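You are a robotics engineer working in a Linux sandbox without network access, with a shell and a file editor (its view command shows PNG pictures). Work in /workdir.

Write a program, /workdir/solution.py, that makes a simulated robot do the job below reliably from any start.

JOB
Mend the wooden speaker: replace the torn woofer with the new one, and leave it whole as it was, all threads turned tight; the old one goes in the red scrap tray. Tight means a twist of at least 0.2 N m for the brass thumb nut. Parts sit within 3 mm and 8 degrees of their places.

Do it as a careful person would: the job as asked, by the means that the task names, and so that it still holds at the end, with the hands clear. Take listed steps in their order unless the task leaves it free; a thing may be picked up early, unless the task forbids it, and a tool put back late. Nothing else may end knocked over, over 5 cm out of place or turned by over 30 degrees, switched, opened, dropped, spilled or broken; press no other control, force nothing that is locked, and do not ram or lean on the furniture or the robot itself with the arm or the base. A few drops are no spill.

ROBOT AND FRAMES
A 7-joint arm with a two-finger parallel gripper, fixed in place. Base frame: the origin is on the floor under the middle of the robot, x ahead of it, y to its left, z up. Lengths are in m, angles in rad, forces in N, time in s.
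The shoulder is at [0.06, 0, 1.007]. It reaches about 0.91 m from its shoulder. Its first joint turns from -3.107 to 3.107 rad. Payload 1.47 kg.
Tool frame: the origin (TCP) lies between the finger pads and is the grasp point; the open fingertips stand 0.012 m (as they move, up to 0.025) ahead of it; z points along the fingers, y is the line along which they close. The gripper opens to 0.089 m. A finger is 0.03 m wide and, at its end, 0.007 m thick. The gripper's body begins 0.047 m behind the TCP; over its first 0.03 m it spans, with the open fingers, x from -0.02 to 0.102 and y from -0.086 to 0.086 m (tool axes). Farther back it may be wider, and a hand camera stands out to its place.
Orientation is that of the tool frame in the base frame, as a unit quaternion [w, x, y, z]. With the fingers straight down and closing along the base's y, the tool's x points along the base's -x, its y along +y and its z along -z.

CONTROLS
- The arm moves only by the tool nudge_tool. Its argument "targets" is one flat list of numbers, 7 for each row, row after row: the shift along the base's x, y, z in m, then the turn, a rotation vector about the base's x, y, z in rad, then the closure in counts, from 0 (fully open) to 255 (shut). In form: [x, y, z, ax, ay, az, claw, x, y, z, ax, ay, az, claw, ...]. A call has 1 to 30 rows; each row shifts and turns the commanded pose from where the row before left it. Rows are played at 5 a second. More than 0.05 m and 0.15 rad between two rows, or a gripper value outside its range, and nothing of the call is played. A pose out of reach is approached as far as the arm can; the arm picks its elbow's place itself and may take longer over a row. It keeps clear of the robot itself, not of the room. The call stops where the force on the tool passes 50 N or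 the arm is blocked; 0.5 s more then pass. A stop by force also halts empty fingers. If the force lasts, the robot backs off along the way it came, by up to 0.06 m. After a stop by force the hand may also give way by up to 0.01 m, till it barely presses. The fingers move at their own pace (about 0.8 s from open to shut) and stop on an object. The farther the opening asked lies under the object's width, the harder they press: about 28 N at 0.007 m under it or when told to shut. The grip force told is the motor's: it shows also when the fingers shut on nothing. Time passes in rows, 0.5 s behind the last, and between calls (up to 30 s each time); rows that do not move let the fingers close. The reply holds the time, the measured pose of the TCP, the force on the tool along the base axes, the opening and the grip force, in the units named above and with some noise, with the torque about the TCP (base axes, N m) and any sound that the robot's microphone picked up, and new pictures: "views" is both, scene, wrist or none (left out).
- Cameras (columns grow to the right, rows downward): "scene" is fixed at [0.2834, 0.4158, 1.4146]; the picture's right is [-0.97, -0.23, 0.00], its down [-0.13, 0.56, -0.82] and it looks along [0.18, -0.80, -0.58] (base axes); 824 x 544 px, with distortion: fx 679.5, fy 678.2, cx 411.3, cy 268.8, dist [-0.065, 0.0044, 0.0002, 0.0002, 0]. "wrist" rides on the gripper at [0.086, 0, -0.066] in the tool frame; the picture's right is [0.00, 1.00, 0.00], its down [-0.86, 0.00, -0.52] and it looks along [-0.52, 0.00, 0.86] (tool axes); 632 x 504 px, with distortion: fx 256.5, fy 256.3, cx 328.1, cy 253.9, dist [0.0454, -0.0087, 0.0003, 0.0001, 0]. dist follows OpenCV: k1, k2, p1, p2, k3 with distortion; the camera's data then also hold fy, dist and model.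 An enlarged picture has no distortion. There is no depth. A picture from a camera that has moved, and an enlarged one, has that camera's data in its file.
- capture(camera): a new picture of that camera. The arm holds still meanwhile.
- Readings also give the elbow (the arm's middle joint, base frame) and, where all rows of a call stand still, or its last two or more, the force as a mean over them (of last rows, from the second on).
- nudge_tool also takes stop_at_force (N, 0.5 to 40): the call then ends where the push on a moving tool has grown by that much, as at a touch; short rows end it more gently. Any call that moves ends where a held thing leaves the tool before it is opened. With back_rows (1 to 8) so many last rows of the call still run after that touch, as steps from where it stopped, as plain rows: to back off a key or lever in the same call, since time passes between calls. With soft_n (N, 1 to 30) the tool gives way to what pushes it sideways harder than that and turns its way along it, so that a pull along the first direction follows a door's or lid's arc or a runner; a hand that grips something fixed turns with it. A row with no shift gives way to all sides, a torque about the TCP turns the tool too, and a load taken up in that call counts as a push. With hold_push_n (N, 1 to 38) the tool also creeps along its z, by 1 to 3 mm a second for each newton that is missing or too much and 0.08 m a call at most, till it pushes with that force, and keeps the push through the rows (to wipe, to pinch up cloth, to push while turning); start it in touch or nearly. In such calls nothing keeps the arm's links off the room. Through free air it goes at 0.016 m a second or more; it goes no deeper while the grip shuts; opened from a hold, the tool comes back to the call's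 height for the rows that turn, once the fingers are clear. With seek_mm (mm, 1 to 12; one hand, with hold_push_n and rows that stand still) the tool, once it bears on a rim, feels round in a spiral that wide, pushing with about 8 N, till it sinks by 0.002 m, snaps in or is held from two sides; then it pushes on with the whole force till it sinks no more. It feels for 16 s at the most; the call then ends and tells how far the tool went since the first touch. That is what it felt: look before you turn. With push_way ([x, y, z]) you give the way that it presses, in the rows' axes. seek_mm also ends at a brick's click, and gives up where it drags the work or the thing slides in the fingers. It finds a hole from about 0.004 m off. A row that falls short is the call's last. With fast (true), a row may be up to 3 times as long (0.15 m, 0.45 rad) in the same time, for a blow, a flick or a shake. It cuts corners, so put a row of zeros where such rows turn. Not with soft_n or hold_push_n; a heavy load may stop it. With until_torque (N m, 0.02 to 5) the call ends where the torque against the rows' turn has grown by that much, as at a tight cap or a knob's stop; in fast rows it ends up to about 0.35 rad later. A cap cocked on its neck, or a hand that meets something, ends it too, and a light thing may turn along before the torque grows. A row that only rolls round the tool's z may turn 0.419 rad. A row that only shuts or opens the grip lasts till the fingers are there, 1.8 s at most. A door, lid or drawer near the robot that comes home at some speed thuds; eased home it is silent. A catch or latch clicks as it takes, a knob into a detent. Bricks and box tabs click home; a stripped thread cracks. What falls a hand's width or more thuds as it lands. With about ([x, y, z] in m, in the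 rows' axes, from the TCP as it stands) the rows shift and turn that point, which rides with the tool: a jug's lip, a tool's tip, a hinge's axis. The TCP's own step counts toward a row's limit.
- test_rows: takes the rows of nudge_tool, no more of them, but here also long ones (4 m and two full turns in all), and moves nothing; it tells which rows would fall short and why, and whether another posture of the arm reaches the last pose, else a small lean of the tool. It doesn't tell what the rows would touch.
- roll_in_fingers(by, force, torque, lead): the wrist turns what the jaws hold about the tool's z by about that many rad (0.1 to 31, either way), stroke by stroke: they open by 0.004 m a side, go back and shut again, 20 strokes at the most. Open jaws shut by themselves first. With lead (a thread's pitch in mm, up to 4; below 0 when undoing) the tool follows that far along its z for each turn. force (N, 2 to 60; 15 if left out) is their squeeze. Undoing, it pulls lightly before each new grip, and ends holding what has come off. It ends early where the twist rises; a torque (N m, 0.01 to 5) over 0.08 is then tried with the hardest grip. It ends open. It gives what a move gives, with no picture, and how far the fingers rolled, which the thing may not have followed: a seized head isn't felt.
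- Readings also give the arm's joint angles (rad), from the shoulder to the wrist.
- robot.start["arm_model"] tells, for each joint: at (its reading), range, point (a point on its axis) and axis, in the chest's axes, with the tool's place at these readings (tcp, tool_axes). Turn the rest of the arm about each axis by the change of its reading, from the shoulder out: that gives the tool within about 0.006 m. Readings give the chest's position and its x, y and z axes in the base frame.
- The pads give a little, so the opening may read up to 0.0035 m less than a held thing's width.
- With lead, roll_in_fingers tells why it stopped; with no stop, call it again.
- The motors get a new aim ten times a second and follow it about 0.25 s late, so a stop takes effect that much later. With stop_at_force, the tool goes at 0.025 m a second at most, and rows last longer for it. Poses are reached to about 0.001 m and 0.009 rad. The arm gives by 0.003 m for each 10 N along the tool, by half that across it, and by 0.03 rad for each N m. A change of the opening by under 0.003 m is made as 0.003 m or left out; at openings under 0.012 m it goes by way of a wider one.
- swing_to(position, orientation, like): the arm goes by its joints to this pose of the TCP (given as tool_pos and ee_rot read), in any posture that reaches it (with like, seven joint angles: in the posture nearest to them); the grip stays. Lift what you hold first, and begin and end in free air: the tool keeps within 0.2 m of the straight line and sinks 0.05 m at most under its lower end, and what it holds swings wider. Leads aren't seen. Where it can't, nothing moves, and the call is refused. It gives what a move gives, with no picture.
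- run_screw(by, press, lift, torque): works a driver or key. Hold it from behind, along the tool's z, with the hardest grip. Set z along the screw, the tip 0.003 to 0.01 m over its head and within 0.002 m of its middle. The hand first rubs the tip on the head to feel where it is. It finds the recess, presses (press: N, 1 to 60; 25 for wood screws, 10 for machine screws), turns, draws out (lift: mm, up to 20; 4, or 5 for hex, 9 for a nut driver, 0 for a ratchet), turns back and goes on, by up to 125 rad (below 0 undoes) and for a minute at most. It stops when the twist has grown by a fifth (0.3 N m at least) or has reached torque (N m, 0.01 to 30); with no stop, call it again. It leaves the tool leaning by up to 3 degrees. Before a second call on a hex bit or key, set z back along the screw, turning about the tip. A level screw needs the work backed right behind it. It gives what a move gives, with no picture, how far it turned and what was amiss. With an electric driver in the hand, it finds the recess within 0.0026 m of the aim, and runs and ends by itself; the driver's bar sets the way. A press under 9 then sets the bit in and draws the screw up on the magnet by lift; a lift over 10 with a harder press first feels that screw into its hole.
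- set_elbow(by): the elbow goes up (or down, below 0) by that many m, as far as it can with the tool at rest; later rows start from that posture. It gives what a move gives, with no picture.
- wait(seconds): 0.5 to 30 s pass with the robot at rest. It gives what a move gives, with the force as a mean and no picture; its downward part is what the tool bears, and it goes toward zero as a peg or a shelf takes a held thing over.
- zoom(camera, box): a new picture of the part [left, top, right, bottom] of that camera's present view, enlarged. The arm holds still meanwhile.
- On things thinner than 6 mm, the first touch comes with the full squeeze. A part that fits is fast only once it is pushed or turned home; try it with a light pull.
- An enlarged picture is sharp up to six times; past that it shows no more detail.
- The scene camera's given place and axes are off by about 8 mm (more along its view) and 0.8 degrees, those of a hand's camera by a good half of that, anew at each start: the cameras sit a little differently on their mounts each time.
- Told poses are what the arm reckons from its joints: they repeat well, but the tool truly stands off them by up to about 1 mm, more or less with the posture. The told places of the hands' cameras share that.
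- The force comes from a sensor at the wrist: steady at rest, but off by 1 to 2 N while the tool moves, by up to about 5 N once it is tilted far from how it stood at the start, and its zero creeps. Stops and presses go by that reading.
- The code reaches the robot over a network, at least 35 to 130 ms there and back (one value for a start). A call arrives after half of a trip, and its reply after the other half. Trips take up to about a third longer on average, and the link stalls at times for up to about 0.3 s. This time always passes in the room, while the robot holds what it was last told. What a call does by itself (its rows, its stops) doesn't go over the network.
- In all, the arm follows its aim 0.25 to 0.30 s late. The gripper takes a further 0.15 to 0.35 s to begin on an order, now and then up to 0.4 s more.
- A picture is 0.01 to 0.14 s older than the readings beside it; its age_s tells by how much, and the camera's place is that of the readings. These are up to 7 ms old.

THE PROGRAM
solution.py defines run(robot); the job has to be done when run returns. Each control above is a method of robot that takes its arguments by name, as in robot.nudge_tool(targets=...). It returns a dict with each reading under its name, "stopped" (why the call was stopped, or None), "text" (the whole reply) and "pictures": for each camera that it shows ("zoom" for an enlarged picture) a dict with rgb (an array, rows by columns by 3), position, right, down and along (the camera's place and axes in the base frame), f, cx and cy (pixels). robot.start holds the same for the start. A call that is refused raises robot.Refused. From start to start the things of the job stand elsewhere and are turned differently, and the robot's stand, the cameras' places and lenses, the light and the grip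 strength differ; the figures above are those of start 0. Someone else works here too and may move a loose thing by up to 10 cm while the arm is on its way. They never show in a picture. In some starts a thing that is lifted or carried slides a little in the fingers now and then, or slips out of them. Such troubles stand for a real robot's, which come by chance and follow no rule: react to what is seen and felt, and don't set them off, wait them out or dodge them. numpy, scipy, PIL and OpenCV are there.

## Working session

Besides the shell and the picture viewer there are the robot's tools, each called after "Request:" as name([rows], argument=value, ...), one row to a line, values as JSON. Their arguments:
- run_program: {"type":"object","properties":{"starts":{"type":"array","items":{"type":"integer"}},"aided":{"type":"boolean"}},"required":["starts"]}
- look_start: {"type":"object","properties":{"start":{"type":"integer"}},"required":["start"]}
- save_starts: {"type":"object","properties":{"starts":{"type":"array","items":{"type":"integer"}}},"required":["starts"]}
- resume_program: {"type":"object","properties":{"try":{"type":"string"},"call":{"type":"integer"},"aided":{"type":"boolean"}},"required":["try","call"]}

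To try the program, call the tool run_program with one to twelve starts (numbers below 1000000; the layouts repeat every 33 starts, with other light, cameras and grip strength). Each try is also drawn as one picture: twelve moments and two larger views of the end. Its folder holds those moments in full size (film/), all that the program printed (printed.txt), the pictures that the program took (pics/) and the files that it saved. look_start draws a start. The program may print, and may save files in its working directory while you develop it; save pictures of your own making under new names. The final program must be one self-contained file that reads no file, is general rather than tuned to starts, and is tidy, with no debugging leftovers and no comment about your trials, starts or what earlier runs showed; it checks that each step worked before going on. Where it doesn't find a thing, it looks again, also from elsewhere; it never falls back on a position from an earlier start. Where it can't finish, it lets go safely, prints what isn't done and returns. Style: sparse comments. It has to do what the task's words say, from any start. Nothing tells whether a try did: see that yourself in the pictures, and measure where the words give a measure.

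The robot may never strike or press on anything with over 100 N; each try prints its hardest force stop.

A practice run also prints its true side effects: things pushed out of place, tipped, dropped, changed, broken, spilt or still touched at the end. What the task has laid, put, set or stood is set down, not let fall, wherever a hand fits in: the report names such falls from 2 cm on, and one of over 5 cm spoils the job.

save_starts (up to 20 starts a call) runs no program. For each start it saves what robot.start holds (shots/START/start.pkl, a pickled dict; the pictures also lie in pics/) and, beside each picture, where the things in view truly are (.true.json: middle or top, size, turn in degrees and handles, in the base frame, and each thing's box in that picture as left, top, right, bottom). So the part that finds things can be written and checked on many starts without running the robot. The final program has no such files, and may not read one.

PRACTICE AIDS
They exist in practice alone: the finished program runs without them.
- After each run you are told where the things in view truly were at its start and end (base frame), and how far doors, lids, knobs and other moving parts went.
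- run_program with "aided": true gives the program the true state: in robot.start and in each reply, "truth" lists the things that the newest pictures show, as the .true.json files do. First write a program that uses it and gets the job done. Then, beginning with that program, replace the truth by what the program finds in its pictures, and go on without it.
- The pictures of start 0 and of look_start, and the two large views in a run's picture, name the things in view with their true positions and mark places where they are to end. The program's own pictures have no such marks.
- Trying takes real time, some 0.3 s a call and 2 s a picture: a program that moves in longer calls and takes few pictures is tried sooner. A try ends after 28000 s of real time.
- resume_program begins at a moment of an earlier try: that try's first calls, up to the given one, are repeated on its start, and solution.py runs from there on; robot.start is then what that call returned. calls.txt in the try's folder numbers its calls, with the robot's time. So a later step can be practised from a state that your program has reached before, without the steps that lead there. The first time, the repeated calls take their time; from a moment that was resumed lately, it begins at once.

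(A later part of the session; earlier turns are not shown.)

```bash
cd /workdir && cat src/c_view.py src/d_arm.py
```

```text
# ---------------------------------------------------------------- pictures

def gripper_blocks(opening):
    """Corners of convex blocks, in the tool frame, that cover the fingers and the gripper's body."""
    y, tip = opening / 2, finger_length(opening) + 0.001
    levels = [[(tip, 0.016, y, y + 0.009), (tip - 0.042, 0.016, y, y + 0.014)],
              [(tip - 0.036, 0.016, y, y + 0.02), (tip - 0.058, 0.02, y - 0.006, y + 0.032),
               (-0.05, 0.022, 0.0, y + 0.04)]]
    fingers = [[(s * x, side * b, z) for z, x, *across in block for b in across for s in SIDES]
               for block in levels for side in SIDES]
    body = [(x, s * 0.06, z) for x in (-0.04, 0.026) for s in SIDES for z in (-0.046, -0.07)]
    return [*fingers, body]


def finger_length(opening):
    return np.interp(opening, (0.03, 0.045, 0.07, 0.089), (0.025, 0.0235, 0.019, 0.012))


class View:
    """A picture of the hand's camera with the tool pose it was taken from."""

    def __init__(self, picture, tool, opening, mount):
        self.tool = tool
        self.rgb = np.ascontiguousarray(picture["rgb"], np.uint8)
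        self.focal = np.array([picture["f"], picture.get("fy", picture["f"])], float)
        self.centre = np.array([picture["cx"], picture["cy"]], float)
        self.dist = np.array(picture.get("dist", np.zeros(5)), float)
        self.size = np.array(self.rgb.shape[1::-1])
        self.tone = cv2.GaussianBlur((self.rgb / np.float32(255)) ** np.float32(0.7), (0, 0), 0.9)
        slope = np.linalg.norm(self.tone[1:, ::3] - self.tone[:-1, ::3], axis=2)
        self.grain = max(float(np.percentile(slope, 40)), 0.002)
        self.fields = {}
        self.opening = opening
        self.mask(mount)

    def mask(self, mount):
        self.clear = np.zeros(self.rgb.shape[:2], np.uint8)
        self.clear[3:-3, 3:-3] = 1
        for block in gripper_blocks(self.opening):
            corners = apply(inv(mount), block)
            u = corners[:, :2] / np.maximum(corners[:, 2:], 0.004) * self.focal + self.centre
            cv2.fillConvexPoly(self.clear, cv2.convexHull(u.astype(np.int32)), 0)

    def pixels(self, points):
        depth = np.maximum(points[..., 2], 1e-4)
        x, y = points[..., 0] / depth, points[..., 1] / depth
        k1, k2, p1, p2, _ = self.dist
        rr = x * x + y * y
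        gain = 1 + rr * (k1 + rr * k2)
        u = np.stack([x * gain + 2 * p1 * x * y + p2 * (rr + 2 * x * x),
                      y * gain + 2 * p2 * x * y + p1 * (rr + 2 * y * y)], -1)
        return np.where((rr < 3)[..., None], u * self.focal + self.centre, -1000.0)

    def outline(self, shape, T):
        """Pixels, normals and pixels per metre of a shape; T (or a stack) leads into the camera."""
        turn = np.swapaxes(T[..., :3, :3], -1, -2)
        points = shape[:, :3] @ turn + T[..., None, :3, 3]
        ways = shape[:, 3:6] @ turn
        if shape[:, 6].any():
            side = np.cross(ways, points)
            points = points + side * shape[:, 6:7] / (np.linalg.norm(side, axis=-1, keepdims=True) + 1e-9)
        u = self.pixels(points)
        along = self.pixels(points + 1e-4 * ways) - u
        along /= np.linalg.norm(along, axis=-1, keepdims=True) + 1e-12
        return u, along[..., ::-1] * (-1, 1), self.focal[0] / np.maximum(points[..., 2], 0.02)

    def shown(self, shape, T, u):
        """Which points of a shape are in the picture, clear of the gripper and not turned away."""
        outward = np.cross(shape[:, 3:6], (0, 0, 1)) * shape[:, 8:]
        eye = -np.einsum("...ji,...j->...i", T[..., :3, :3], T[..., :3, 3])
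        wall = eye @ outward.T > (shape[:, :3] * outward).sum(1)
        face = (eye[..., 2:] - shape[:, 2]) * shape[:, 7] >= 0
        return (face | wall) & (self.sample(self.clear, u) > 0)

    def sample(self, image, u):
        flat = u.reshape(-1, u.shape[-2], 2).astype(np.float32)
        values = cv2.remap(image, flat[..., 0], flat[..., 1], cv2.INTER_LINEAR)
        return values.reshape(u.shape[:-1] + image.shape[2:])

    def edges(self, shape, T, span):
        """The edge next to each point of the shape, sought within span metres along its normal."""
        u, normal, scale = self.outline(shape, T)
        width = np.clip(span * scale, 1.5, 40)[:, None]
        steps = np.arange(-np.ceil(width.max()) - 1, np.ceil(width.max()) + 1.1, 0.5)
        track = u[:, None] + steps[:, None] * normal[:, None]
        along = (normal[:, ::-1] * (1, -1))[:, None]
        profile = sum(self.sample(self.tone, track + k * along) for k in (-2, -1, 0, 1, 2)) / 5
        slope = np.linalg.norm(profile[:, 2:] - profile[:, :-2], axis=2)
        before, here, after, steps = slope[:, :-2], slope[:, 1:-1], slope[:, 2:], steps[2:-2]
        peak = (here >= before) & (here > after) & (here > 1.5 * self.grain) & (abs(steps) <= width)
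        peak &= (self.sample(self.clear, track[:, 2:-2]) > 0) & self.shown(shape, T, u)[:, None]
        best = np.argmax(peak * np.sqrt(here) * np.exp(-(steps / width) ** 2), 1)
        pick = np.arange(len(best)), best
        bend = np.minimum(before[pick] - 2 * here[pick] + after[pick], -1e-9)
        offset = steps[best] + np.clip(0.25 * (before[pick] - after[pick]) / bend, -0.5, 0.5)
        return u + offset[:, None] * normal, normal, scale, peak[pick]

    def match(self, shape, T, blur=0):
        """How well the picture's edges run along the part of the shape that shows, up to 1."""
        if blur not in self.fields:
            edges = edge_field(self.tone, self.grain)
            self.fields[blur] = cv2.GaussianBlur(edges, (0, 0), blur) if blur else edges
        u, normal, _ = self.outline(shape, T)
        edges, shown = self.sample(self.fields[blur], u), self.shown(shape, T, u)
        nx, ny = normal[..., 0], normal[..., 1]
        agreement = edges[..., 0] * (nx * nx - ny * ny) + edges[..., 1] * 2 * nx * ny
        return share_of(agreement, shown)

    def nearness(self, shape, poses, reach):
        """As match, for many poses, but any edge within reach pixels that runs the right way counts."""
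        angles = np.arange(8) * np.pi / 4
        agreement = edge_field(self.tone, self.grain) @ np.float32([np.cos(angles), np.sin(angles)])
        disc = cv2.getStructuringElement(cv2.MORPH_ELLIPSE, (2 * round(reach) + 1,) * 2)
        near = np.dstack([cv2.blur(cv2.dilate(np.maximum(agreement[..., k], 0) ** 2, disc), (round(reach) + 1,) * 2)
                          for k in range(8)])
        scores = []
        for T in np.array_split(poses, 1 + len(poses) // 1000):
            u, normal, _ = self.outline(shape, T)
            x, y = np.moveaxis(np.clip(u + 0.5, 0, self.size - 1).astype(int), -1, 0)
            way = np.round(np.arctan2(normal[..., 1], normal[..., 0]) * 8 / np.pi).astype(int) % 8
            scores.append(share_of(near[y, x, way], self.shown(shape, T, u)))
        return np.concatenate(scores)


def share_of(agreement, shown):
    return (agreement * shown).sum(-1) / (0.75 * shown.sum(-1) + 0.25 * shown.shape[-1])


def edge_field(tone, grain):
    """Edge directions as doubled angles, of length near 1 on the crest of a clear edge."""
    gx = cv2.Sobel(tone, cv2.CV_32F, 1, 0, scale=0.125)
    gy = cv2.Sobel(tone, cv2.CV_32F, 0, 1, scale=0.125)
    xx, yy, xy = (gx * gx).sum(2), (gy * gy).sum(2), (gx * gy).sum(2)
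    power = xx + yy
    norm = 0.5 * power + 0.5 * cv2.dilate(power, np.ones((5, 5), np.uint8)) + (2 * grain) ** 2
    return np.dstack([(xx - yy) / norm, 2 * xy / norm]).astype(np.float32)


def fit(sights, start, sigma, spans):
    """Robust least squares on edge distances. sights: (view, shape, params -> pose in camera)."""
    start, sigma = np.array(start, float), np.array(sigma, float)
    x = start.copy()
    for span in spans:
        found = [view.edges(shape, pose(x), span) for view, shape, pose in sights]

        def misses(x):
            return np.concatenate([
                (((view.outline(shape, pose(x))[0] - u) * normal).sum(1) / scale)[ok]
                for (view, shape, pose), (u, normal, scale, ok) in zip(sights, found)])

        pixel = np.concatenate([1 / scale[ok] for _, _, scale, ok in found])
        if len(pixel) < 8:
            break
        slack = np.maximum(span / 4, 0.6 * pixel)
        miss = misses(x)
        J = np.stack([(misses(x + 1e-5 * e) - miss) / 1e-5 for e in np.eye(len(x))], 1)
        step = np.zeros(len(x))
        for _ in range(8):
            left = (miss + J @ step) / slack
            weight = 1 / (2 * slack * (1 + left ** 2)) ** 2
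            step = -np.linalg.solve((J.T * weight) @ J + np.diag(sigma ** -2),
                                    (J.T * weight) @ miss + (x - start) / sigma ** 2)
        x = x + step
    return x



# ---------------------------------------------------------------- the arm

FULL_OPENING = 0.089
REACH = 0.642
ROLL_LIMIT = 2.7


def stretch(T):
    """How far the arm has to stretch from the shoulder for this tool pose."""
    wrist = T[..., :3, 3] - 0.247 * T[..., :3, 2] - SHOULDER
    along = (wrist * T[..., :3, 2]).sum(-1)
    return np.hypot(along, np.sqrt(np.maximum((wrist ** 2).sum(-1) - along ** 2, 0)) - 0.076)


def within_reach(T):
    while stretch(T) > REACH + 0.003 and radius(T[:3, 3]) > 0.3:
        T = moved_to(T, polar(radius(T[:3, 3]) - 0.002, bearing(T[:3, 3]), T[2, 3]))
    return T


def heading(T):
    return np.arctan2(T[..., 0, 1], -T[..., 1, 1])


def roll_of(T):
    """About the angle of the arm's last joint."""
    return wrap(bearing(T[..., :3, 3]) - heading(T))


def workable(T, lift):
    """Whether the hand can stand at T and go straight up from there."""
    lean, roll = np.hypot(T[..., 0, 2], T[..., 1, 2]), abs(roll_of(T))
    # Unless the hand leans sideways, the wrist's joint hangs under it.
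    wrist = T[..., 2, 3] - 0.247 * T[..., 2, 2] - 0.076 * lean * (abs(roll - 1.6) > 0.45)
    return ((np.maximum(stretch(T), stretch(raised(T, lift))) < REACH) & (roll < ROLL_LIMIT)
            & (radius(T[..., :3, 3]) > 0.3 + 0.25 * lean) & (wrist > TABLE + 0.105))


def erect(T):
    """A steeply leaning hand stands up before it travels."""
    return within_reach(hand(T[:3, 3], heading(T))) if tilt_of(T) > 0.85 and radius(T[:3, 3]) < 0.75 else T


def between(A, B, share):
    return moved_to(frame(turn=share * turn_of(B @ inv(A))) @ A, A[:3, 3] + share * (B[:3, 3] - A[:3, 3]))


def straight(A, B, step):
    length, turn = np.linalg.norm(B[:3, 3] - A[:3, 3]), np.linalg.norm(turn_of(B @ inv(A)))
    n = int(max(1, np.ceil(length / step), np.ceil(turn / 0.13)))
    return [between(A, B, k / n) for k in range(1, n + 1)]


def arc(A, B, last_joint, step):
    """Poses from A to B round the shoulder, with the last joint kept in its range."""
    a, b = (np.array([radius(T[:3, 3]), bearing(T[:3, 3]), T[2, 3], roll_of(T),
                      *turn_of(inv(hand(T[:3, 3], heading(T))) @ T)]) for T in (A, B))
    a[3] = last_joint + wrap(a[3] - last_joint)
    d = b - a
    length = np.linalg.norm([d[0], d[1] * max(a[0], b[0]), d[2]])
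    turn = abs(d[1] - d[3]) + np.linalg.norm(d[4:])
    n = int(max(1, np.ceil(length / step), np.ceil(turn / 0.125)))
    steps = [a + d * k / n for k in range(1, n + 1)]
    return [within_reach(hand(polar(*s[:3]), s[1] - s[3]) @ frame(turn=s[4:])) for s in steps]


class Arm:
    def __init__(self, robot):
        self.robot = robot
        self.claw = 0.0
        self.heard = ""
        self.read(robot.start)

    def read(self, reply):
        w, x, y, z = reply["ee_rot"]
        self.tool = frame(reply["tool_pos"], Rotation.from_quat([x, y, z, w]).as_rotvec())
        self.force, self.torque, self.text = np.array(reply["ft_force"]), np.array(reply["torque"]), reply["text"]  #dbg
        self.opening = reply["gripper_width"]
        self.joints = np.array(reply["joint angles"])
        self.stopped = reply["stopped"] or ""
        self.heard += "".join(line for line in reply["text"].splitlines() if "heard" in line)
        return not self.stopped

    @property
    def height(self):
        return self.tool[2, 3]

    def play(self, rows, **options):
        """Plays rows of shift and turn; False if the arm was stopped."""
        # The robot rounds each row to four places, so what is left over goes into the next.
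        rows = np.diff(np.round(np.cumsum([np.zeros(6), *rows], 0), 4), axis=0)
        for first in range(0, len(rows), 30):
            targets = [float(v) for row in rows[first:first + 30] for v in (*row, self.claw)]
            if not self.read(self.robot.nudge_tool(targets=targets, **options)):
                return False
        return True

    def follow(self, poses, step=0.045, **options):
        rows, last = [], self.tool
        for pose in poses:
            for T in straight(last, pose, step):
                rows.append([*(T[:3, 3] - last[:3, 3]), *turn_of(T @ inv(last))])
                last = T
        return self.play(rows, **options)

    def move(self, T, step=0.04, **options):
        return self.follow([T], step, **options)

    def rise(self, dz, step=0.02, **options):
        return self.move(within_reach(raised(self.tool, dz)), step, **options)

    def is_at(self, T, distance, angle):
        return (np.linalg.norm((T[:3, 3] - self.tool[:3, 3]) * (1, 1, 0.5)) < distance
                and np.linalg.norm(turn_of(T @ inv(self.tool))) < angle)

    def settle(self, T, distance=0.45 * MM):
        for share in (1.0, 0.7, 0.6, 0.5):
            if self.is_at(T, distance, 0.007):
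                break
            self.move(between(self.tool, T, share), 0.015, stop_at_force=8)
        log('   settled', share, diff(T, self.tool))  #dbg

    def travel(self, T, cruise, step):
        """Up to the cruising height, across, and gently down to T."""
        up, over = (within_reach(raised(P, max(0, cruise - P[2, 3]))) for P in (self.tool, T))
        if not self.follow([up, erect(up), *arc(erect(up), erect(over), self.joints[6], step), over]):
            return False
        if abs(self.joints[4]) > 0.3:
            self.read(self.robot.set_elbow(by=0.2))
        if not self.is_at(over, 0.02, 0.1):
            log('   off course', diff(over, self.tool), self.joints)  #dbg
            if not (self.rise(0.05) and self.swing(within_reach(raised(over, 0.05))) and self.move(over)):
                return False
        return over[2, 3] < T[2, 3] + MM or self.move(within_reach(T), 0.02, stop_at_force=7)

    def swing(self, T):
        x, y, z, w = Rotation.from_matrix(T[:3, :3]).as_quat()
        like = [bearing(T[:3, 3]), 0.0, 0.0, 1.6, 0.0, 1.2, roll_of(T)]
        try:
            return self.read(self.robot.swing_to(position=T[:3, 3].tolist(), orientation=[w, x, y, z],
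                                                 like=[float(q) for q in like]))
        except self.robot.Refused:
            return False

    def set_claw(self, opening):
        """The opening for the moves to come."""
        self.claw = float(np.clip(255 * (1 - opening / FULL_OPENING), 0, 255))

    def grip(self, opening):
        self.set_claw(opening)
        return self.play([np.zeros(6)])

    def rest(self, seconds=0.5):
        return self.read(self.robot.wait(seconds=seconds))
```

```bash
cd /workdir && cat src/e_eye.py src/f_bench.py
```

```text
# ---------------------------------------------------------------- finding things

def colour_of(rgb):
    red, green, blue = np.moveaxis(np.asarray(rgb, float) + 4, -1, 0)
    deep_red = (red > 1.75 * green) & (red > 1.6 * blue) & (green < 1.4 * blue)
    return {"deep red": deep_red,
            "red": deep_red | (red > 1.25 * green) & (green < 1.08 * blue),
            "brass": (green > 1.3 * blue) & (red > 0.95 * green) | (green > 235),
            "black": (red < 1.25 * green) & (green < 1.25 * blue) & (green < 190)}


def best_of(found):
    return max([(None, 0.0), *found], key=lambda pose_and_score: pose_and_score[1])


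class Eye:
    """The hand's camera: its place on the gripper, and what its pictures show."""

    def __init__(self, arm):
        self.arm = arm
        picture = arm.robot.start["pictures"]["wrist"]
        camera = frame(picture["position"])
        camera[:3, :3] = Rotation.from_matrix(
            np.stack([picture["right"], picture["down"], picture["along"]], 1)).as_matrix()
        self.mount = inv(arm.tool) @ camera
        self.lens = View(picture, arm.tool, arm.opening, self.mount)

    def into(self, view, T=np.eye(4)):
        return inv(view.tool @ self.mount) @ T

    def look(self, points=None, margin=0.012):
        """A picture; enlarged round the given points if there are any."""
        arm, box = self.arm, None
        if points is not None:
            near = apply(self.into(arm), points)
            u = self.lens.pixels(near)
            u = u[(u[:, 0] > -999) & (near[:, 2] > 0.02)]
            if len(u):
                pad = margin * self.lens.focal[0] / np.median(near[:, 2])
                low, high = np.maximum(u.min(0) - pad, 0), np.minimum(u.max(0) + pad, self.lens.size)
                share = max(*(high - low) / self.lens.size, 0.2)
                if share < 0.75:
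                    size = share * self.lens.size
                    corner = np.clip((low + high - size) / 2, 0, self.lens.size - size)
                    box = [int(v) for v in (*corner, *corner + size)]
        reply = arm.robot.zoom(camera="wrist", box=box) if box else arm.robot.capture(camera="wrist")
        keep(reply, arm, self.mount)  #dbg
        return View(next(iter(reply["pictures"].values())), arm.tool, arm.opening, self.mount)

    def top_view(self, view, image, centre, span, cell):
        """The picture laid flat on the level of centre: grid points, values, and which are seen."""
        ticks = np.arange(-round(span / cell), round(span / cell) + 1) * cell
        grid = np.dstack([*np.meshgrid(ticks, ticks), np.zeros((len(ticks),) * 2)]) + centre
        u = view.pixels(apply(self.into(view), grid))
        return grid, view.sample(image, u), view.sample(view.clear, u) > 0

    def guesses(self, view, part, centre, span, count):
        """Likely places for the centre of a part's circles, at the height of centre."""
        radii = part.rings[1]
        distance = np.linalg.norm(apply(self.into(view), centre))
        cell = max(0.8 * distance / view.focal[0], min(radii[0] / 14, 2 * MM), span / 400)
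        grid, tone, seen = self.top_view(view, view.tone, centre, span + radii[0], cell)
        edges = cv2.GaussianBlur(edge_field(tone, view.grain) * seen[..., None], (0, 0), 1.0)
        half = int(max(radii) / cell) + 2
        x, y = np.meshgrid(*[np.arange(-half, half + 1)] * 2)
        band = sum(np.maximum(0, 1 - abs(np.hypot(x, y) - r / cell)) for r in radii)
        angle = 2 * np.arctan2(y, x)
        votes = sum(cv2.filter2D(edges[..., k], -1, band * wave(angle), borderType=cv2.BORDER_CONSTANT)
                    for k, wave in enumerate((np.cos, np.sin)))
        votes[np.linalg.norm(grid - centre, axis=2) > span] = 0
        peaks = (votes == ndimage.maximum_filter(votes, 7)) & (votes > 0)
        return grid[peaks][np.argsort(-votes[peaks])[:count]]

    def refine(self, views, shape, T, sigma, spans):
        """The pose near T that fits the pictures best; sigma: doubt in x, y, z and about them."""
        sights = [(view, shape, lambda x, C=self.into(view, T): C @ frame(x[:3], x[3:])) for view in views]
        x = fit(sights, np.zeros(6), np.maximum(sigma, 1e-6), spans)
        return T @ frame(x[:3], x[3:])

    def score(self, view, part, T):
        return float(view.match(part.shape, self.into(view, T)))

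    def colours(self, view, points):
        u = view.pixels(apply(self.into(view), points))
        x, y = np.clip(u + 0.5, 0, view.size - 1).astype(int).T
        return view.rgb[y, x]

    def has_colour(self, view, part, T):
        inside = join(*[circle(0, 0, z, 0.7 * part.size[0], 16) for z in np.linspace(0, part.size[2], 3)])
        return not part.colour or colour_of(self.colours(view, apply(T, inside[:, :3])))[part.colour].mean() > 0.3

    def changes(self, old, new, part):
        """Where a picture has the part's colour and differs from an earlier one from the same place."""
        lens = np.array([[new.focal[0], 0, new.centre[0]], [0, new.focal[1], new.centre[1]], [0, 0, 1]])
        step = self.into(new, old.tool @ self.mount)
        warp = lens @ (step[:3, :3] + np.outer(step[:3, 3], (0, 0, 1 / 0.3))) @ inv(lens)
        before = cv2.warpPerspective(old.tone, warp, new.size.tolist(), borderMode=cv2.BORDER_REPLICATE)
        before *= np.median((new.tone + 0.01) / (before + 0.01), (0, 1))
        square = np.ones((3, 3), np.uint8)
        excess = np.maximum(cv2.erode(before, square) - new.tone, new.tone - cv2.dilate(before, square))
        return (excess.max(2) > 0.05) & colour_of(new.rgb).get(part.colour, True)

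    def track(self, views, part, T, sizes, pivot=None):
        """The pose and score of a part that may have left T by shifts and turns of these sizes."""
        pivot = T if pivot is None else pivot
        random, shifts = np.random.default_rng(0), np.zeros((1, 6))
        pixels = MM * views[0].focal[0] / np.linalg.norm(self.into(views[0], T)[:3, 3])
        sparse = part.shape[::1 + len(part.shape) // 150]
        for spread, blur, kept in ((1, 0.8, 60), (0.3, 0.5, 30), (0.15, 0.3, 15), (0.08, 0.2, 1)):
            shifts = np.repeat(shifts, 3000 // len(shifts), 0)
            shifts += random.uniform(-spread, spread, shifts.shape) * sizes
            poses = pivot @ frames(shifts) @ inv(pivot) @ T
            order = np.argsort(-sum(view.match(sparse, self.into(view, poses), round(blur * pixels, 1))
                                    for view in views))
            shifts = shifts[order[:kept]]
        sigma = np.ravel(np.abs(np.reshape(sizes, (2, 3)) @ (inv(pivot) @ T)[:3, :3])) / 3
        spans = np.array([2, 1, 0.6] if part.repeat else [1, 0.5]) * MM
        stayed, shifted = (self.refine(views, part.shape, P, sigma, spans) for P in (T, poses[order[0]]))
        scores = [np.mean([self.score(view, part, P) for view in views]) for P in (stayed, shifted)]
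        return (shifted, scores[1]) if scores[1] > scores[0] + 0.04 else (stayed, scores[0])

    def scan(self, views, part, middles, random):
        """The pose and score of a part that lies anyhow, with its circles' centre near one of these points."""
        if part.colour:
            middles = middles[np.all([colour_of(self.colours(view, middles))[part.colour] for view in views], 0)]
        if not len(middles):
            return None, 0.0
        size, count = part.size[0], min(20 * len(middles), 150000)
        middles = random.choice(middles, count)
        tilts = abs(random.normal(0, 0.55, count)) * (random.random(count) < 0.7)
        if part.wall:
            part = replace(part, shape=part.solid)
            tilts += random.choice([0, np.pi / 2, np.pi], count)
        turns = np.stack([random.uniform(0, 2 * np.pi, count), tilts, random.uniform(0, 2 * np.pi, count)], 1)
        poses = frames(np.hstack([middles, Rotation.from_euler("ZYZ", turns).as_rotvec()]))
        to_foot = frame(-part.middle())
        sparse = placed(to_foot, part.shape[::1 + len(part.shape) // 50])
        pixels = views[0].focal[0] / np.linalg.norm(apply(self.into(views[0]), middles.mean(0)))
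        reach = 1.5 * MM + 0.06 * size
        for kept in (3000, 1500, 600, 300, 150, 60, 30):
            scores = sum(view.nearness(sparse, self.into(view, poses), reach * pixels) for view in views)
            for view in views:
                seen = self.into(view, poses)
                facing = -(seen[:, :3, 2] * seen[:, :3, 3]).sum(1) / np.linalg.norm(seen[:, :3, 3], axis=1)
                scores *= 1 if part.wall else np.clip(5 * facing - 1, 0, 1)
            best = poses[np.argsort(-scores)[:kept]]
            poses = np.repeat(best, 4 + 12000 // kept, 0)
            steps = random.normal(0, 0.7 * reach, (len(poses), 6)) / np.repeat((1, 0.6 * size), 3)
            steps[::4, 5] *= 10
            poses = np.concatenate([best, poses @ frames(steps)])
            reach *= 0.72
        sizes = np.array([1, 1, 1, 1 / size, 1 / size, bool(part.repeat) / size]) * (MM + 0.02 * size)
        others = best[0] @ np.array([frame(turn=(np.pi, 0, 0))] if part.wall else
                                    [level(0, 0, 0, yaw) for yaw in np.arange(0.2, 6.1, 0.03)])
        other = others[np.argmax(sum(view.match(part.shape, self.into(view, others @ to_foot), 1.0) for view in views))]
        found = [self.track(views, part, P @ to_foot, sizes, P) for P in (best[0], other)]
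        return best_of((T, score) for T, score in found if all(self.has_colour(view, part, T) for view in views))

    def search(self, view, part, near, span, count=6, barred=lambda T: False):
        """The best pose, and its score, of a part standing level at the height of near."""
        middle = np.array(part.rings[0])
        yaws = np.arange(0, part.repeat, 0.03) if part.repeat else [0.0]
        centre = np.array([*near[:2], near[2] + middle[2]])
        best = None, 0.0
        for place in self.guesses(view, part, centre, span + middle[0], count):
            poses = np.array([level(*place, yaw) @ frame(-middle) for yaw in yaws])
            T = poses[np.argmax(view.match(part.shape, self.into(view, poses), 1.0))]
            if barred(T):
                continue
            size = min(part.size[0] / 4, 3 * MM)
            T = self.refine([view], part.shape, T, (4 * MM, 4 * MM, 2 * MM, 0, 0, 0.05 * bool(part.repeat)),
                            (size, size / 2, size / 3))
            score = self.score(view, part, T)
            if score > best[1] and self.has_colour(view, part, T):
                best = T, score
        return best

    def search_tray(self, view, tray, near, span):
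        centre = np.array([*near[:2], TABLE + tray.rings[0][2]])
        grid, rgb, seen = self.top_view(view, view.rgb, centre, span + 0.12, 2 * MM)
        labels, count = ndimage.label(ndimage.binary_closing(colour_of(rgb)["deep red"] & seen, iterations=2))
        sizes = np.bincount(labels.ravel(), minlength=count + 1) * (2 * MM) ** 2
        best = None, 0.0
        for label in np.flatnonzero(sizes[1:] > 0.008) + 1:
            middle, (a, b), angle = cv2.minAreaRect(grid[labels == label][:, :2].astype(np.float32))
            if abs(max(a, b) - 2 * tray.size[0]) > 0.03 or abs(min(a, b) - 2 * tray.size[1]) > 0.03:
                continue
            T = level(*middle, TABLE, np.radians(angle + 90 * (b > a)))
            T = self.refine([view], tray.shape, T, (0.01, 0.01, 2 * MM, 0, 0, 0.1), (8 * MM, 4 * MM, 2 * MM))
            score = self.score(view, tray, T)
            if score > best[1]:
                best = T, score
        return best

    def calibrate(self, shape, sightings):
        """Finds the camera's true place on the hand, and a thing's pose, from several views of it."""
        corners = np.array([(0.1 * a, 0.07 * b, 0.1) for a in SIDES for b in SIDES])
        seen = [apply(self.into(view, T), corners) for view, T in sightings]
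        first = sightings[0][1]
        start = np.array([0] * 6 + [*first[:2, 3], TABLE, yaw_of(first)])
        sigma = np.array([0.01] * 3 + [0.015] * 3 + [0.03, 0.03, 0.2 * MM, 0.1])

        def pose(view):
            return lambda x: inv(view.tool @ self.mount @ frame(x[:3], x[3:6])) @ level(*x[6:])

        def misses(x):
            apart = [apply(pose(view)(x), corners) - points for (view, _), points in zip(sightings, seen)]
            return np.concatenate([np.ravel(apart) / MM, (x - start) / sigma])

        x = least_squares(misses, start, x_scale=sigma, loss="soft_l1").x
        log('calib0', x * 1000, np.abs(misses(x)[:-10]).max())  #dbg
        x = fit([(view, shape, pose(view)) for view, _ in sightings], x, sigma, np.array([2, 1, 0.7, 0.7]) * MM)
        log('calib1', x * 1000)  #dbg
        self.mount = self.mount @ frame(x[:3], x[3:6])
        return level(*x[6:])


# ---------------------------------------------------------------- room on the benches

CELL = 5 * MM
HAND_BODY = (-0.04, 0.13, 0.072)
GREEN_MAT = (-0.333, -0.13)
MARGINS = (0.02, 0.012, 0.006)


def covers(T, points, back, front, side):
    local = apply(inv(level(*T[:3, 3], yaw_of(T))), points)
    return (local[..., 0] > back) & (local[..., 0] < front) & (abs(local[..., 1]) < side)


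def footprint(part, T, points, margin):
    return covers(T, points, -part.size[0] - margin, part.size[0] + margin, part.size[1] + margin)


def hand_points(opening):
    """Points on the fingers, the gripper's body and the wrist, in the tool frame."""
    finger = ((0, 0.025), (0.004, 0.025), (0.008, 0.025), (0.011, 0), (0.02, -0.015), (0.034, -0.035))
    return np.array([*[(x, side * (opening / 2 + y), z) for x in np.linspace(-0.015, 0.015, 7)
                       for y, z in finger for side in SIDES],
                     *[(x, y, -0.047) for x in np.linspace(-0.022, 0.115, 8) for y in np.linspace(-0.07, 0.07, 8)],
                     *join(*[circle(0, 0, z, 0.048, 12) for z in (-0.09, -0.13, -0.17, -0.21, -0.25, -0.29)])[:, :3],
                     *[(0, y, z) for y in np.linspace(-0.13, 0.13, 8) for z in (-0.21, -0.25, -0.29)]])


def spread(image):
    """By how much the values differ round each cell."""
    square = np.ones((3, 3), np.uint8)
    return (cv2.dilate(image, square) - cv2.erode(image, square)).max(2)


def looks_bare(tone, clear, wood):
    """The cells that have the bench's colour, or lie in light or shade with no edge between."""
    hue = -np.diff(tone)
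    off = np.minimum(*[np.linalg.norm(hue - known, axis=2) for known in (wood, wood + GREEN_MAT)])
    plain = clear & (off < 0.07) & (tone.max(2) < np.log(250))
    smooth = ndimage.binary_opening(clear & (off < 0.25) & (spread(tone) < 0.17) & (spread(hue) < 0.07), iterations=2)
    return plain | ndimage.binary_propagation(ndimage.binary_erosion(plain & smooth, iterations=3), mask=smooth)


def hull(cells, shape):
    inside = np.zeros(shape, np.uint8)
    if len(cells):
        cv2.fillConvexPoly(inside, cv2.convexHull(cells[:, ::-1].astype(np.int32)), 1)
    return inside > 0


class Bench:
    """A map of the bare bench top, and of how high the rest may stand."""

    def __init__(self, eye, views, cabinet, tray, things):
        self.eye, self.cabinet, self.tray, self.things = eye, cabinet, tray, things
        tones, seen = [], []
        for view in views:
            self.grid, rgb, clear = eye.top_view(view, cv2.GaussianBlur(view.rgb, (0, 0), 1.2),
                                                 np.array([*SHOULDER[:2], TABLE]), 0.95, CELL)
            tones.append(np.log(rgb + np.float32(4)))
            seen.append(clear)
        tones, seen = np.array(tones), np.array(seen)
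        around = footprint(tray, tray.pose, self.grid, 0.05) & ~footprint(tray, tray.pose, self.grid, 0.015)
        wood = np.median(-np.diff(tones[seen & around]), 0)
        votes = sum(looks_bare(tone, clear, wood) * 1 for tone, clear in zip(tones, seen))
        labels, _ = ndimage.label(ndimage.binary_opening(votes > 0.45 * seen.sum(0), iterations=2))
        self.bare = (labels > 0) & (np.bincount(labels.ravel())[labels] * CELL ** 2 > 0.008)
        cells = np.argwhere(self.bare)
        self.top = hull(cells, self.bare.shape)
        self.brink = np.exp(-ndimage.distance_transform_edt(self.top) * CELL / 0.07)

        behind = hull(np.vstack([cells, 4 * cells - 3 * (len(self.bare) // 2)]), self.bare.shape)
        self.heights = 0.3 * ndimage.binary_opening(behind & ~self.bare & seen.any(0), iterations=2)
        self.heights[self.occupied(None, 0.04)] = 0

    def cells(self, points):
        index = np.round((points[..., :2] - self.grid[0, 0, :2]) / CELL).astype(int)
        return tuple(np.moveaxis(np.clip(index, 0, len(self.grid) - 1), -1, 0)[::-1])

    def occupied(self, without, margin):
        return np.any([footprint(thing, thing.pose, self.grid, margin)
                       for thing in self.things if thing is not without], 0)

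    def relief(self, without):
        """Heights with each thing taken as a block."""
        heights = self.heights.copy()
        for thing in self.things:
            if thing is not without:
                here = footprint(thing, thing.pose, self.grid, 0.005)
                heights[here] = np.maximum(heights[here], thing.size[2])
        return heights

    def terrain(self, without):
        """The height over the floor of the known things' surfaces, in more detail."""
        cabinet, tray = self.cabinet, self.tray
        heights = TABLE + TRAY_FLOOR * footprint(tray, tray.pose, self.grid, 0)
        heights[footprint(cabinet, cabinet.pose, self.grid, 0.002)] = TABLE + 0.082
        heights[np.linalg.norm(self.grid - apply(cabinet.pose, (BORE, 0, 0)), axis=2) < 0.036] = TABLE + 0.066
        tops = [placed(cabinet.pose, circle(x, side * y, z, r, 8)) for x, y, z, r in PEGS for side in SIDES]
        for thing in self.things:
            if thing is not without:
                knob = [circle(*thing.grip[:2], thing.size[2], share * thing.width, 16) for share in (0.15, 0.45)]
                tops.append(placed(thing.pose, join(thing.shape, *knob) if thing.width else thing.shape))
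        tops = join(*tops)
        np.maximum.at(heights, self.cells(tops), tops[:, 2])
        return heights

    def clash(self, tools, opening, part):
        """For each tool pose: by how many mm the hand is in known things, plus a price for unknown ones."""
        points = hand_points(opening) @ np.swapaxes(tools[:, :3, :3], 1, 2) + tools[:, None, :3, 3]
        cells, z = self.cells(points), points[..., 2] - MM
        unknown = TABLE + self.heights[cells] > np.maximum(z, TABLE)
        return np.maximum(self.terrain(part)[cells] - z, 0).max(1) / MM + 2 * unknown.any(1) + 10 * unknown.mean(1)

    def bar(self, part, T):
        self.bare &= ~footprint(part, T, self.grid, 0.02)

    def crowding(self, tool, part):
        """The area under the gripper's body on which something may stand too high."""
        high = TABLE + self.relief(part) > tool[2, 3] + 0.043
        return (covers(tool, self.grid, *HAND_BODY) & high).sum() * CELL ** 2

    def find_spot(self, part, grip, near, margin):
        """A pose for a part on bare bench, with room for the hand, and a way to it clear of the bench's edge."""
        busy = ~self.bare | self.occupied(part, 0.012)
        for other in self.things:
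            if other is not part and other.spot is not None:
                busy |= footprint(other, other.spot, self.grid, 0.012)
        high = self.relief(part) > grip[2, 3] + 0.043
        half, spots = len(self.grid) // 2, []
        patch = self.grid[half - 45:half + 46, half - 45:half + 46] - self.grid[half, half]
        for yaw in np.arange(0, 2 * np.pi, np.pi / 18):
            T = level(0, 0, 0, yaw)
            base = footprint(part, T, patch, margin) | covers(T @ grip, patch, -0.018 - margin, 0.018 + margin,
                                                              part.opening / 2 + 0.012 + margin)
            blocked = sum(cv2.filter2D(np.float32(area), -1, np.float32(kernel))
                          for area, kernel in ((busy, base), (high, covers(T @ grip, patch, *HAND_BODY))))
            places = self.grid[(blocked < 0.5) & (radius(self.grid) < 0.69)]
            spots.append(frames(np.hstack([places, 0 * places])) @ T)
        spots = np.concatenate(spots)
        spots = spots[workable(spots @ grip, 0.1)]
        if not len(spots):
            return None
        roll, way = roll_of(spots @ grip), spots[:, :3, 3] - near[:3, 3]
        brink = np.mean([self.brink[self.cells(near[:3, 3] + share * way)] for share in (0.15, 0.3, 0.6, 1, 1)], 0)
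        cost = (np.linalg.norm(way[:, :2], axis=1) + (2.0 if part.wall else 0.5) * brink
                + 0.03 * abs(roll - roll_of(near)) + 0.5 * tilt_of(grip) ** 2 * abs(roll))
        best = np.argsort(cost)[:8000]
        clash = self.clash(raised(spots[best] @ grip, 2 * MM), part.opening, part)
        return spots[best[np.argmin(cost[best] + 0.3 * clash)]]

    def hidden(self, points, tool):
        """Which points lie behind the cabinet for the camera."""
        camera, cabinet = (tool @ self.eye.mount)[:3, 3], self.cabinet
        share = (TABLE + 0.08 - points[..., 2:]) / (camera[2] - points[..., 2:])
        behind = [footprint(cabinet, cabinet.pose, points + k * share * (camera - points), 0) for k in (0.5, 1)]
        return (share[..., 0] > 0) & (behind[0] | behind[1])

    def chances(self, part, comparisons):
        """For each cell, how likely it is that a lost part lies there, going by what has changed in pictures."""
        points = np.dstack([self.grid[..., :2], self.terrain(part) + part.size[2] / 2])
        hits, looks = 0.15, 0.5
        for old, poses, new in comparisons:
            u = new.pixels(apply(self.eye.into(new), points))
            seen = (new.sample(new.clear & old.clear, u) > 0) & ~self.hidden(points, new.tool)
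            for thing, then in zip(self.things, poses):
                if thing is not part and np.linalg.norm((then - thing.pose)[:3, 3]) > 5 * MM:
                    for T in (then, thing.pose):
                        seen &= ~footprint(thing, T, self.grid, 0.005 + 0.6 * thing.size[2])
            changed = new.sample(cv2.blur(np.float32(self.eye.changes(old, new, part)), (3, 3)), u) * seen
            patches = ndimage.maximum_filter(ndimage.uniform_filter(changed, round(2 * part.size[1] / CELL)), 3)
            hits, looks = hits + np.minimum(1, 2.5 * patches) * seen, looks + seen
        return hits / looks * (self.top | self.occupied(part, 0)) * (radius(self.grid) < 0.97)

    def taken(self, part, points):
        """Which points lie in round things of the part's size, that must not be taken for it."""
        twins = [apply(other.pose, (0, 0, other.size[2] - 0.008)) for other in self.things
                 if other is not part and other.has_knob() and (part.wall or other.size == part.size)]
        if part.wall:
            twins += [apply(self.cabinet.pose, (x, side * y, z - 0.006)) for x, y, z, _ in PEGS[:2] for side in SIDES]
        return sum((np.linalg.norm(points - twin, axis=-1) < 0.9 * part.size[0] + 0.003 for twin in twins),
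                   np.zeros(points.shape[:-1])) > 0

    def resting_places(self, part, place, span, random):
        """Random points round a place at which a part's middle could be."""
        points = random.uniform((-span, -span, 0.003), (span, span, 0.16), (600000, 3)) + (*place[:2], TABLE)
        if part.wall:
            points = points[points[:, 2] < TABLE + self.relief(part)[self.cells(points)] + 0.02]
        else:
            points[::4, 2] = TABLE + part.middle()[2]
        points = points[points[:, 2] > self.terrain(part)[self.cells(points)] - 0.016]
        return points[~self.taken(part, points)]
```

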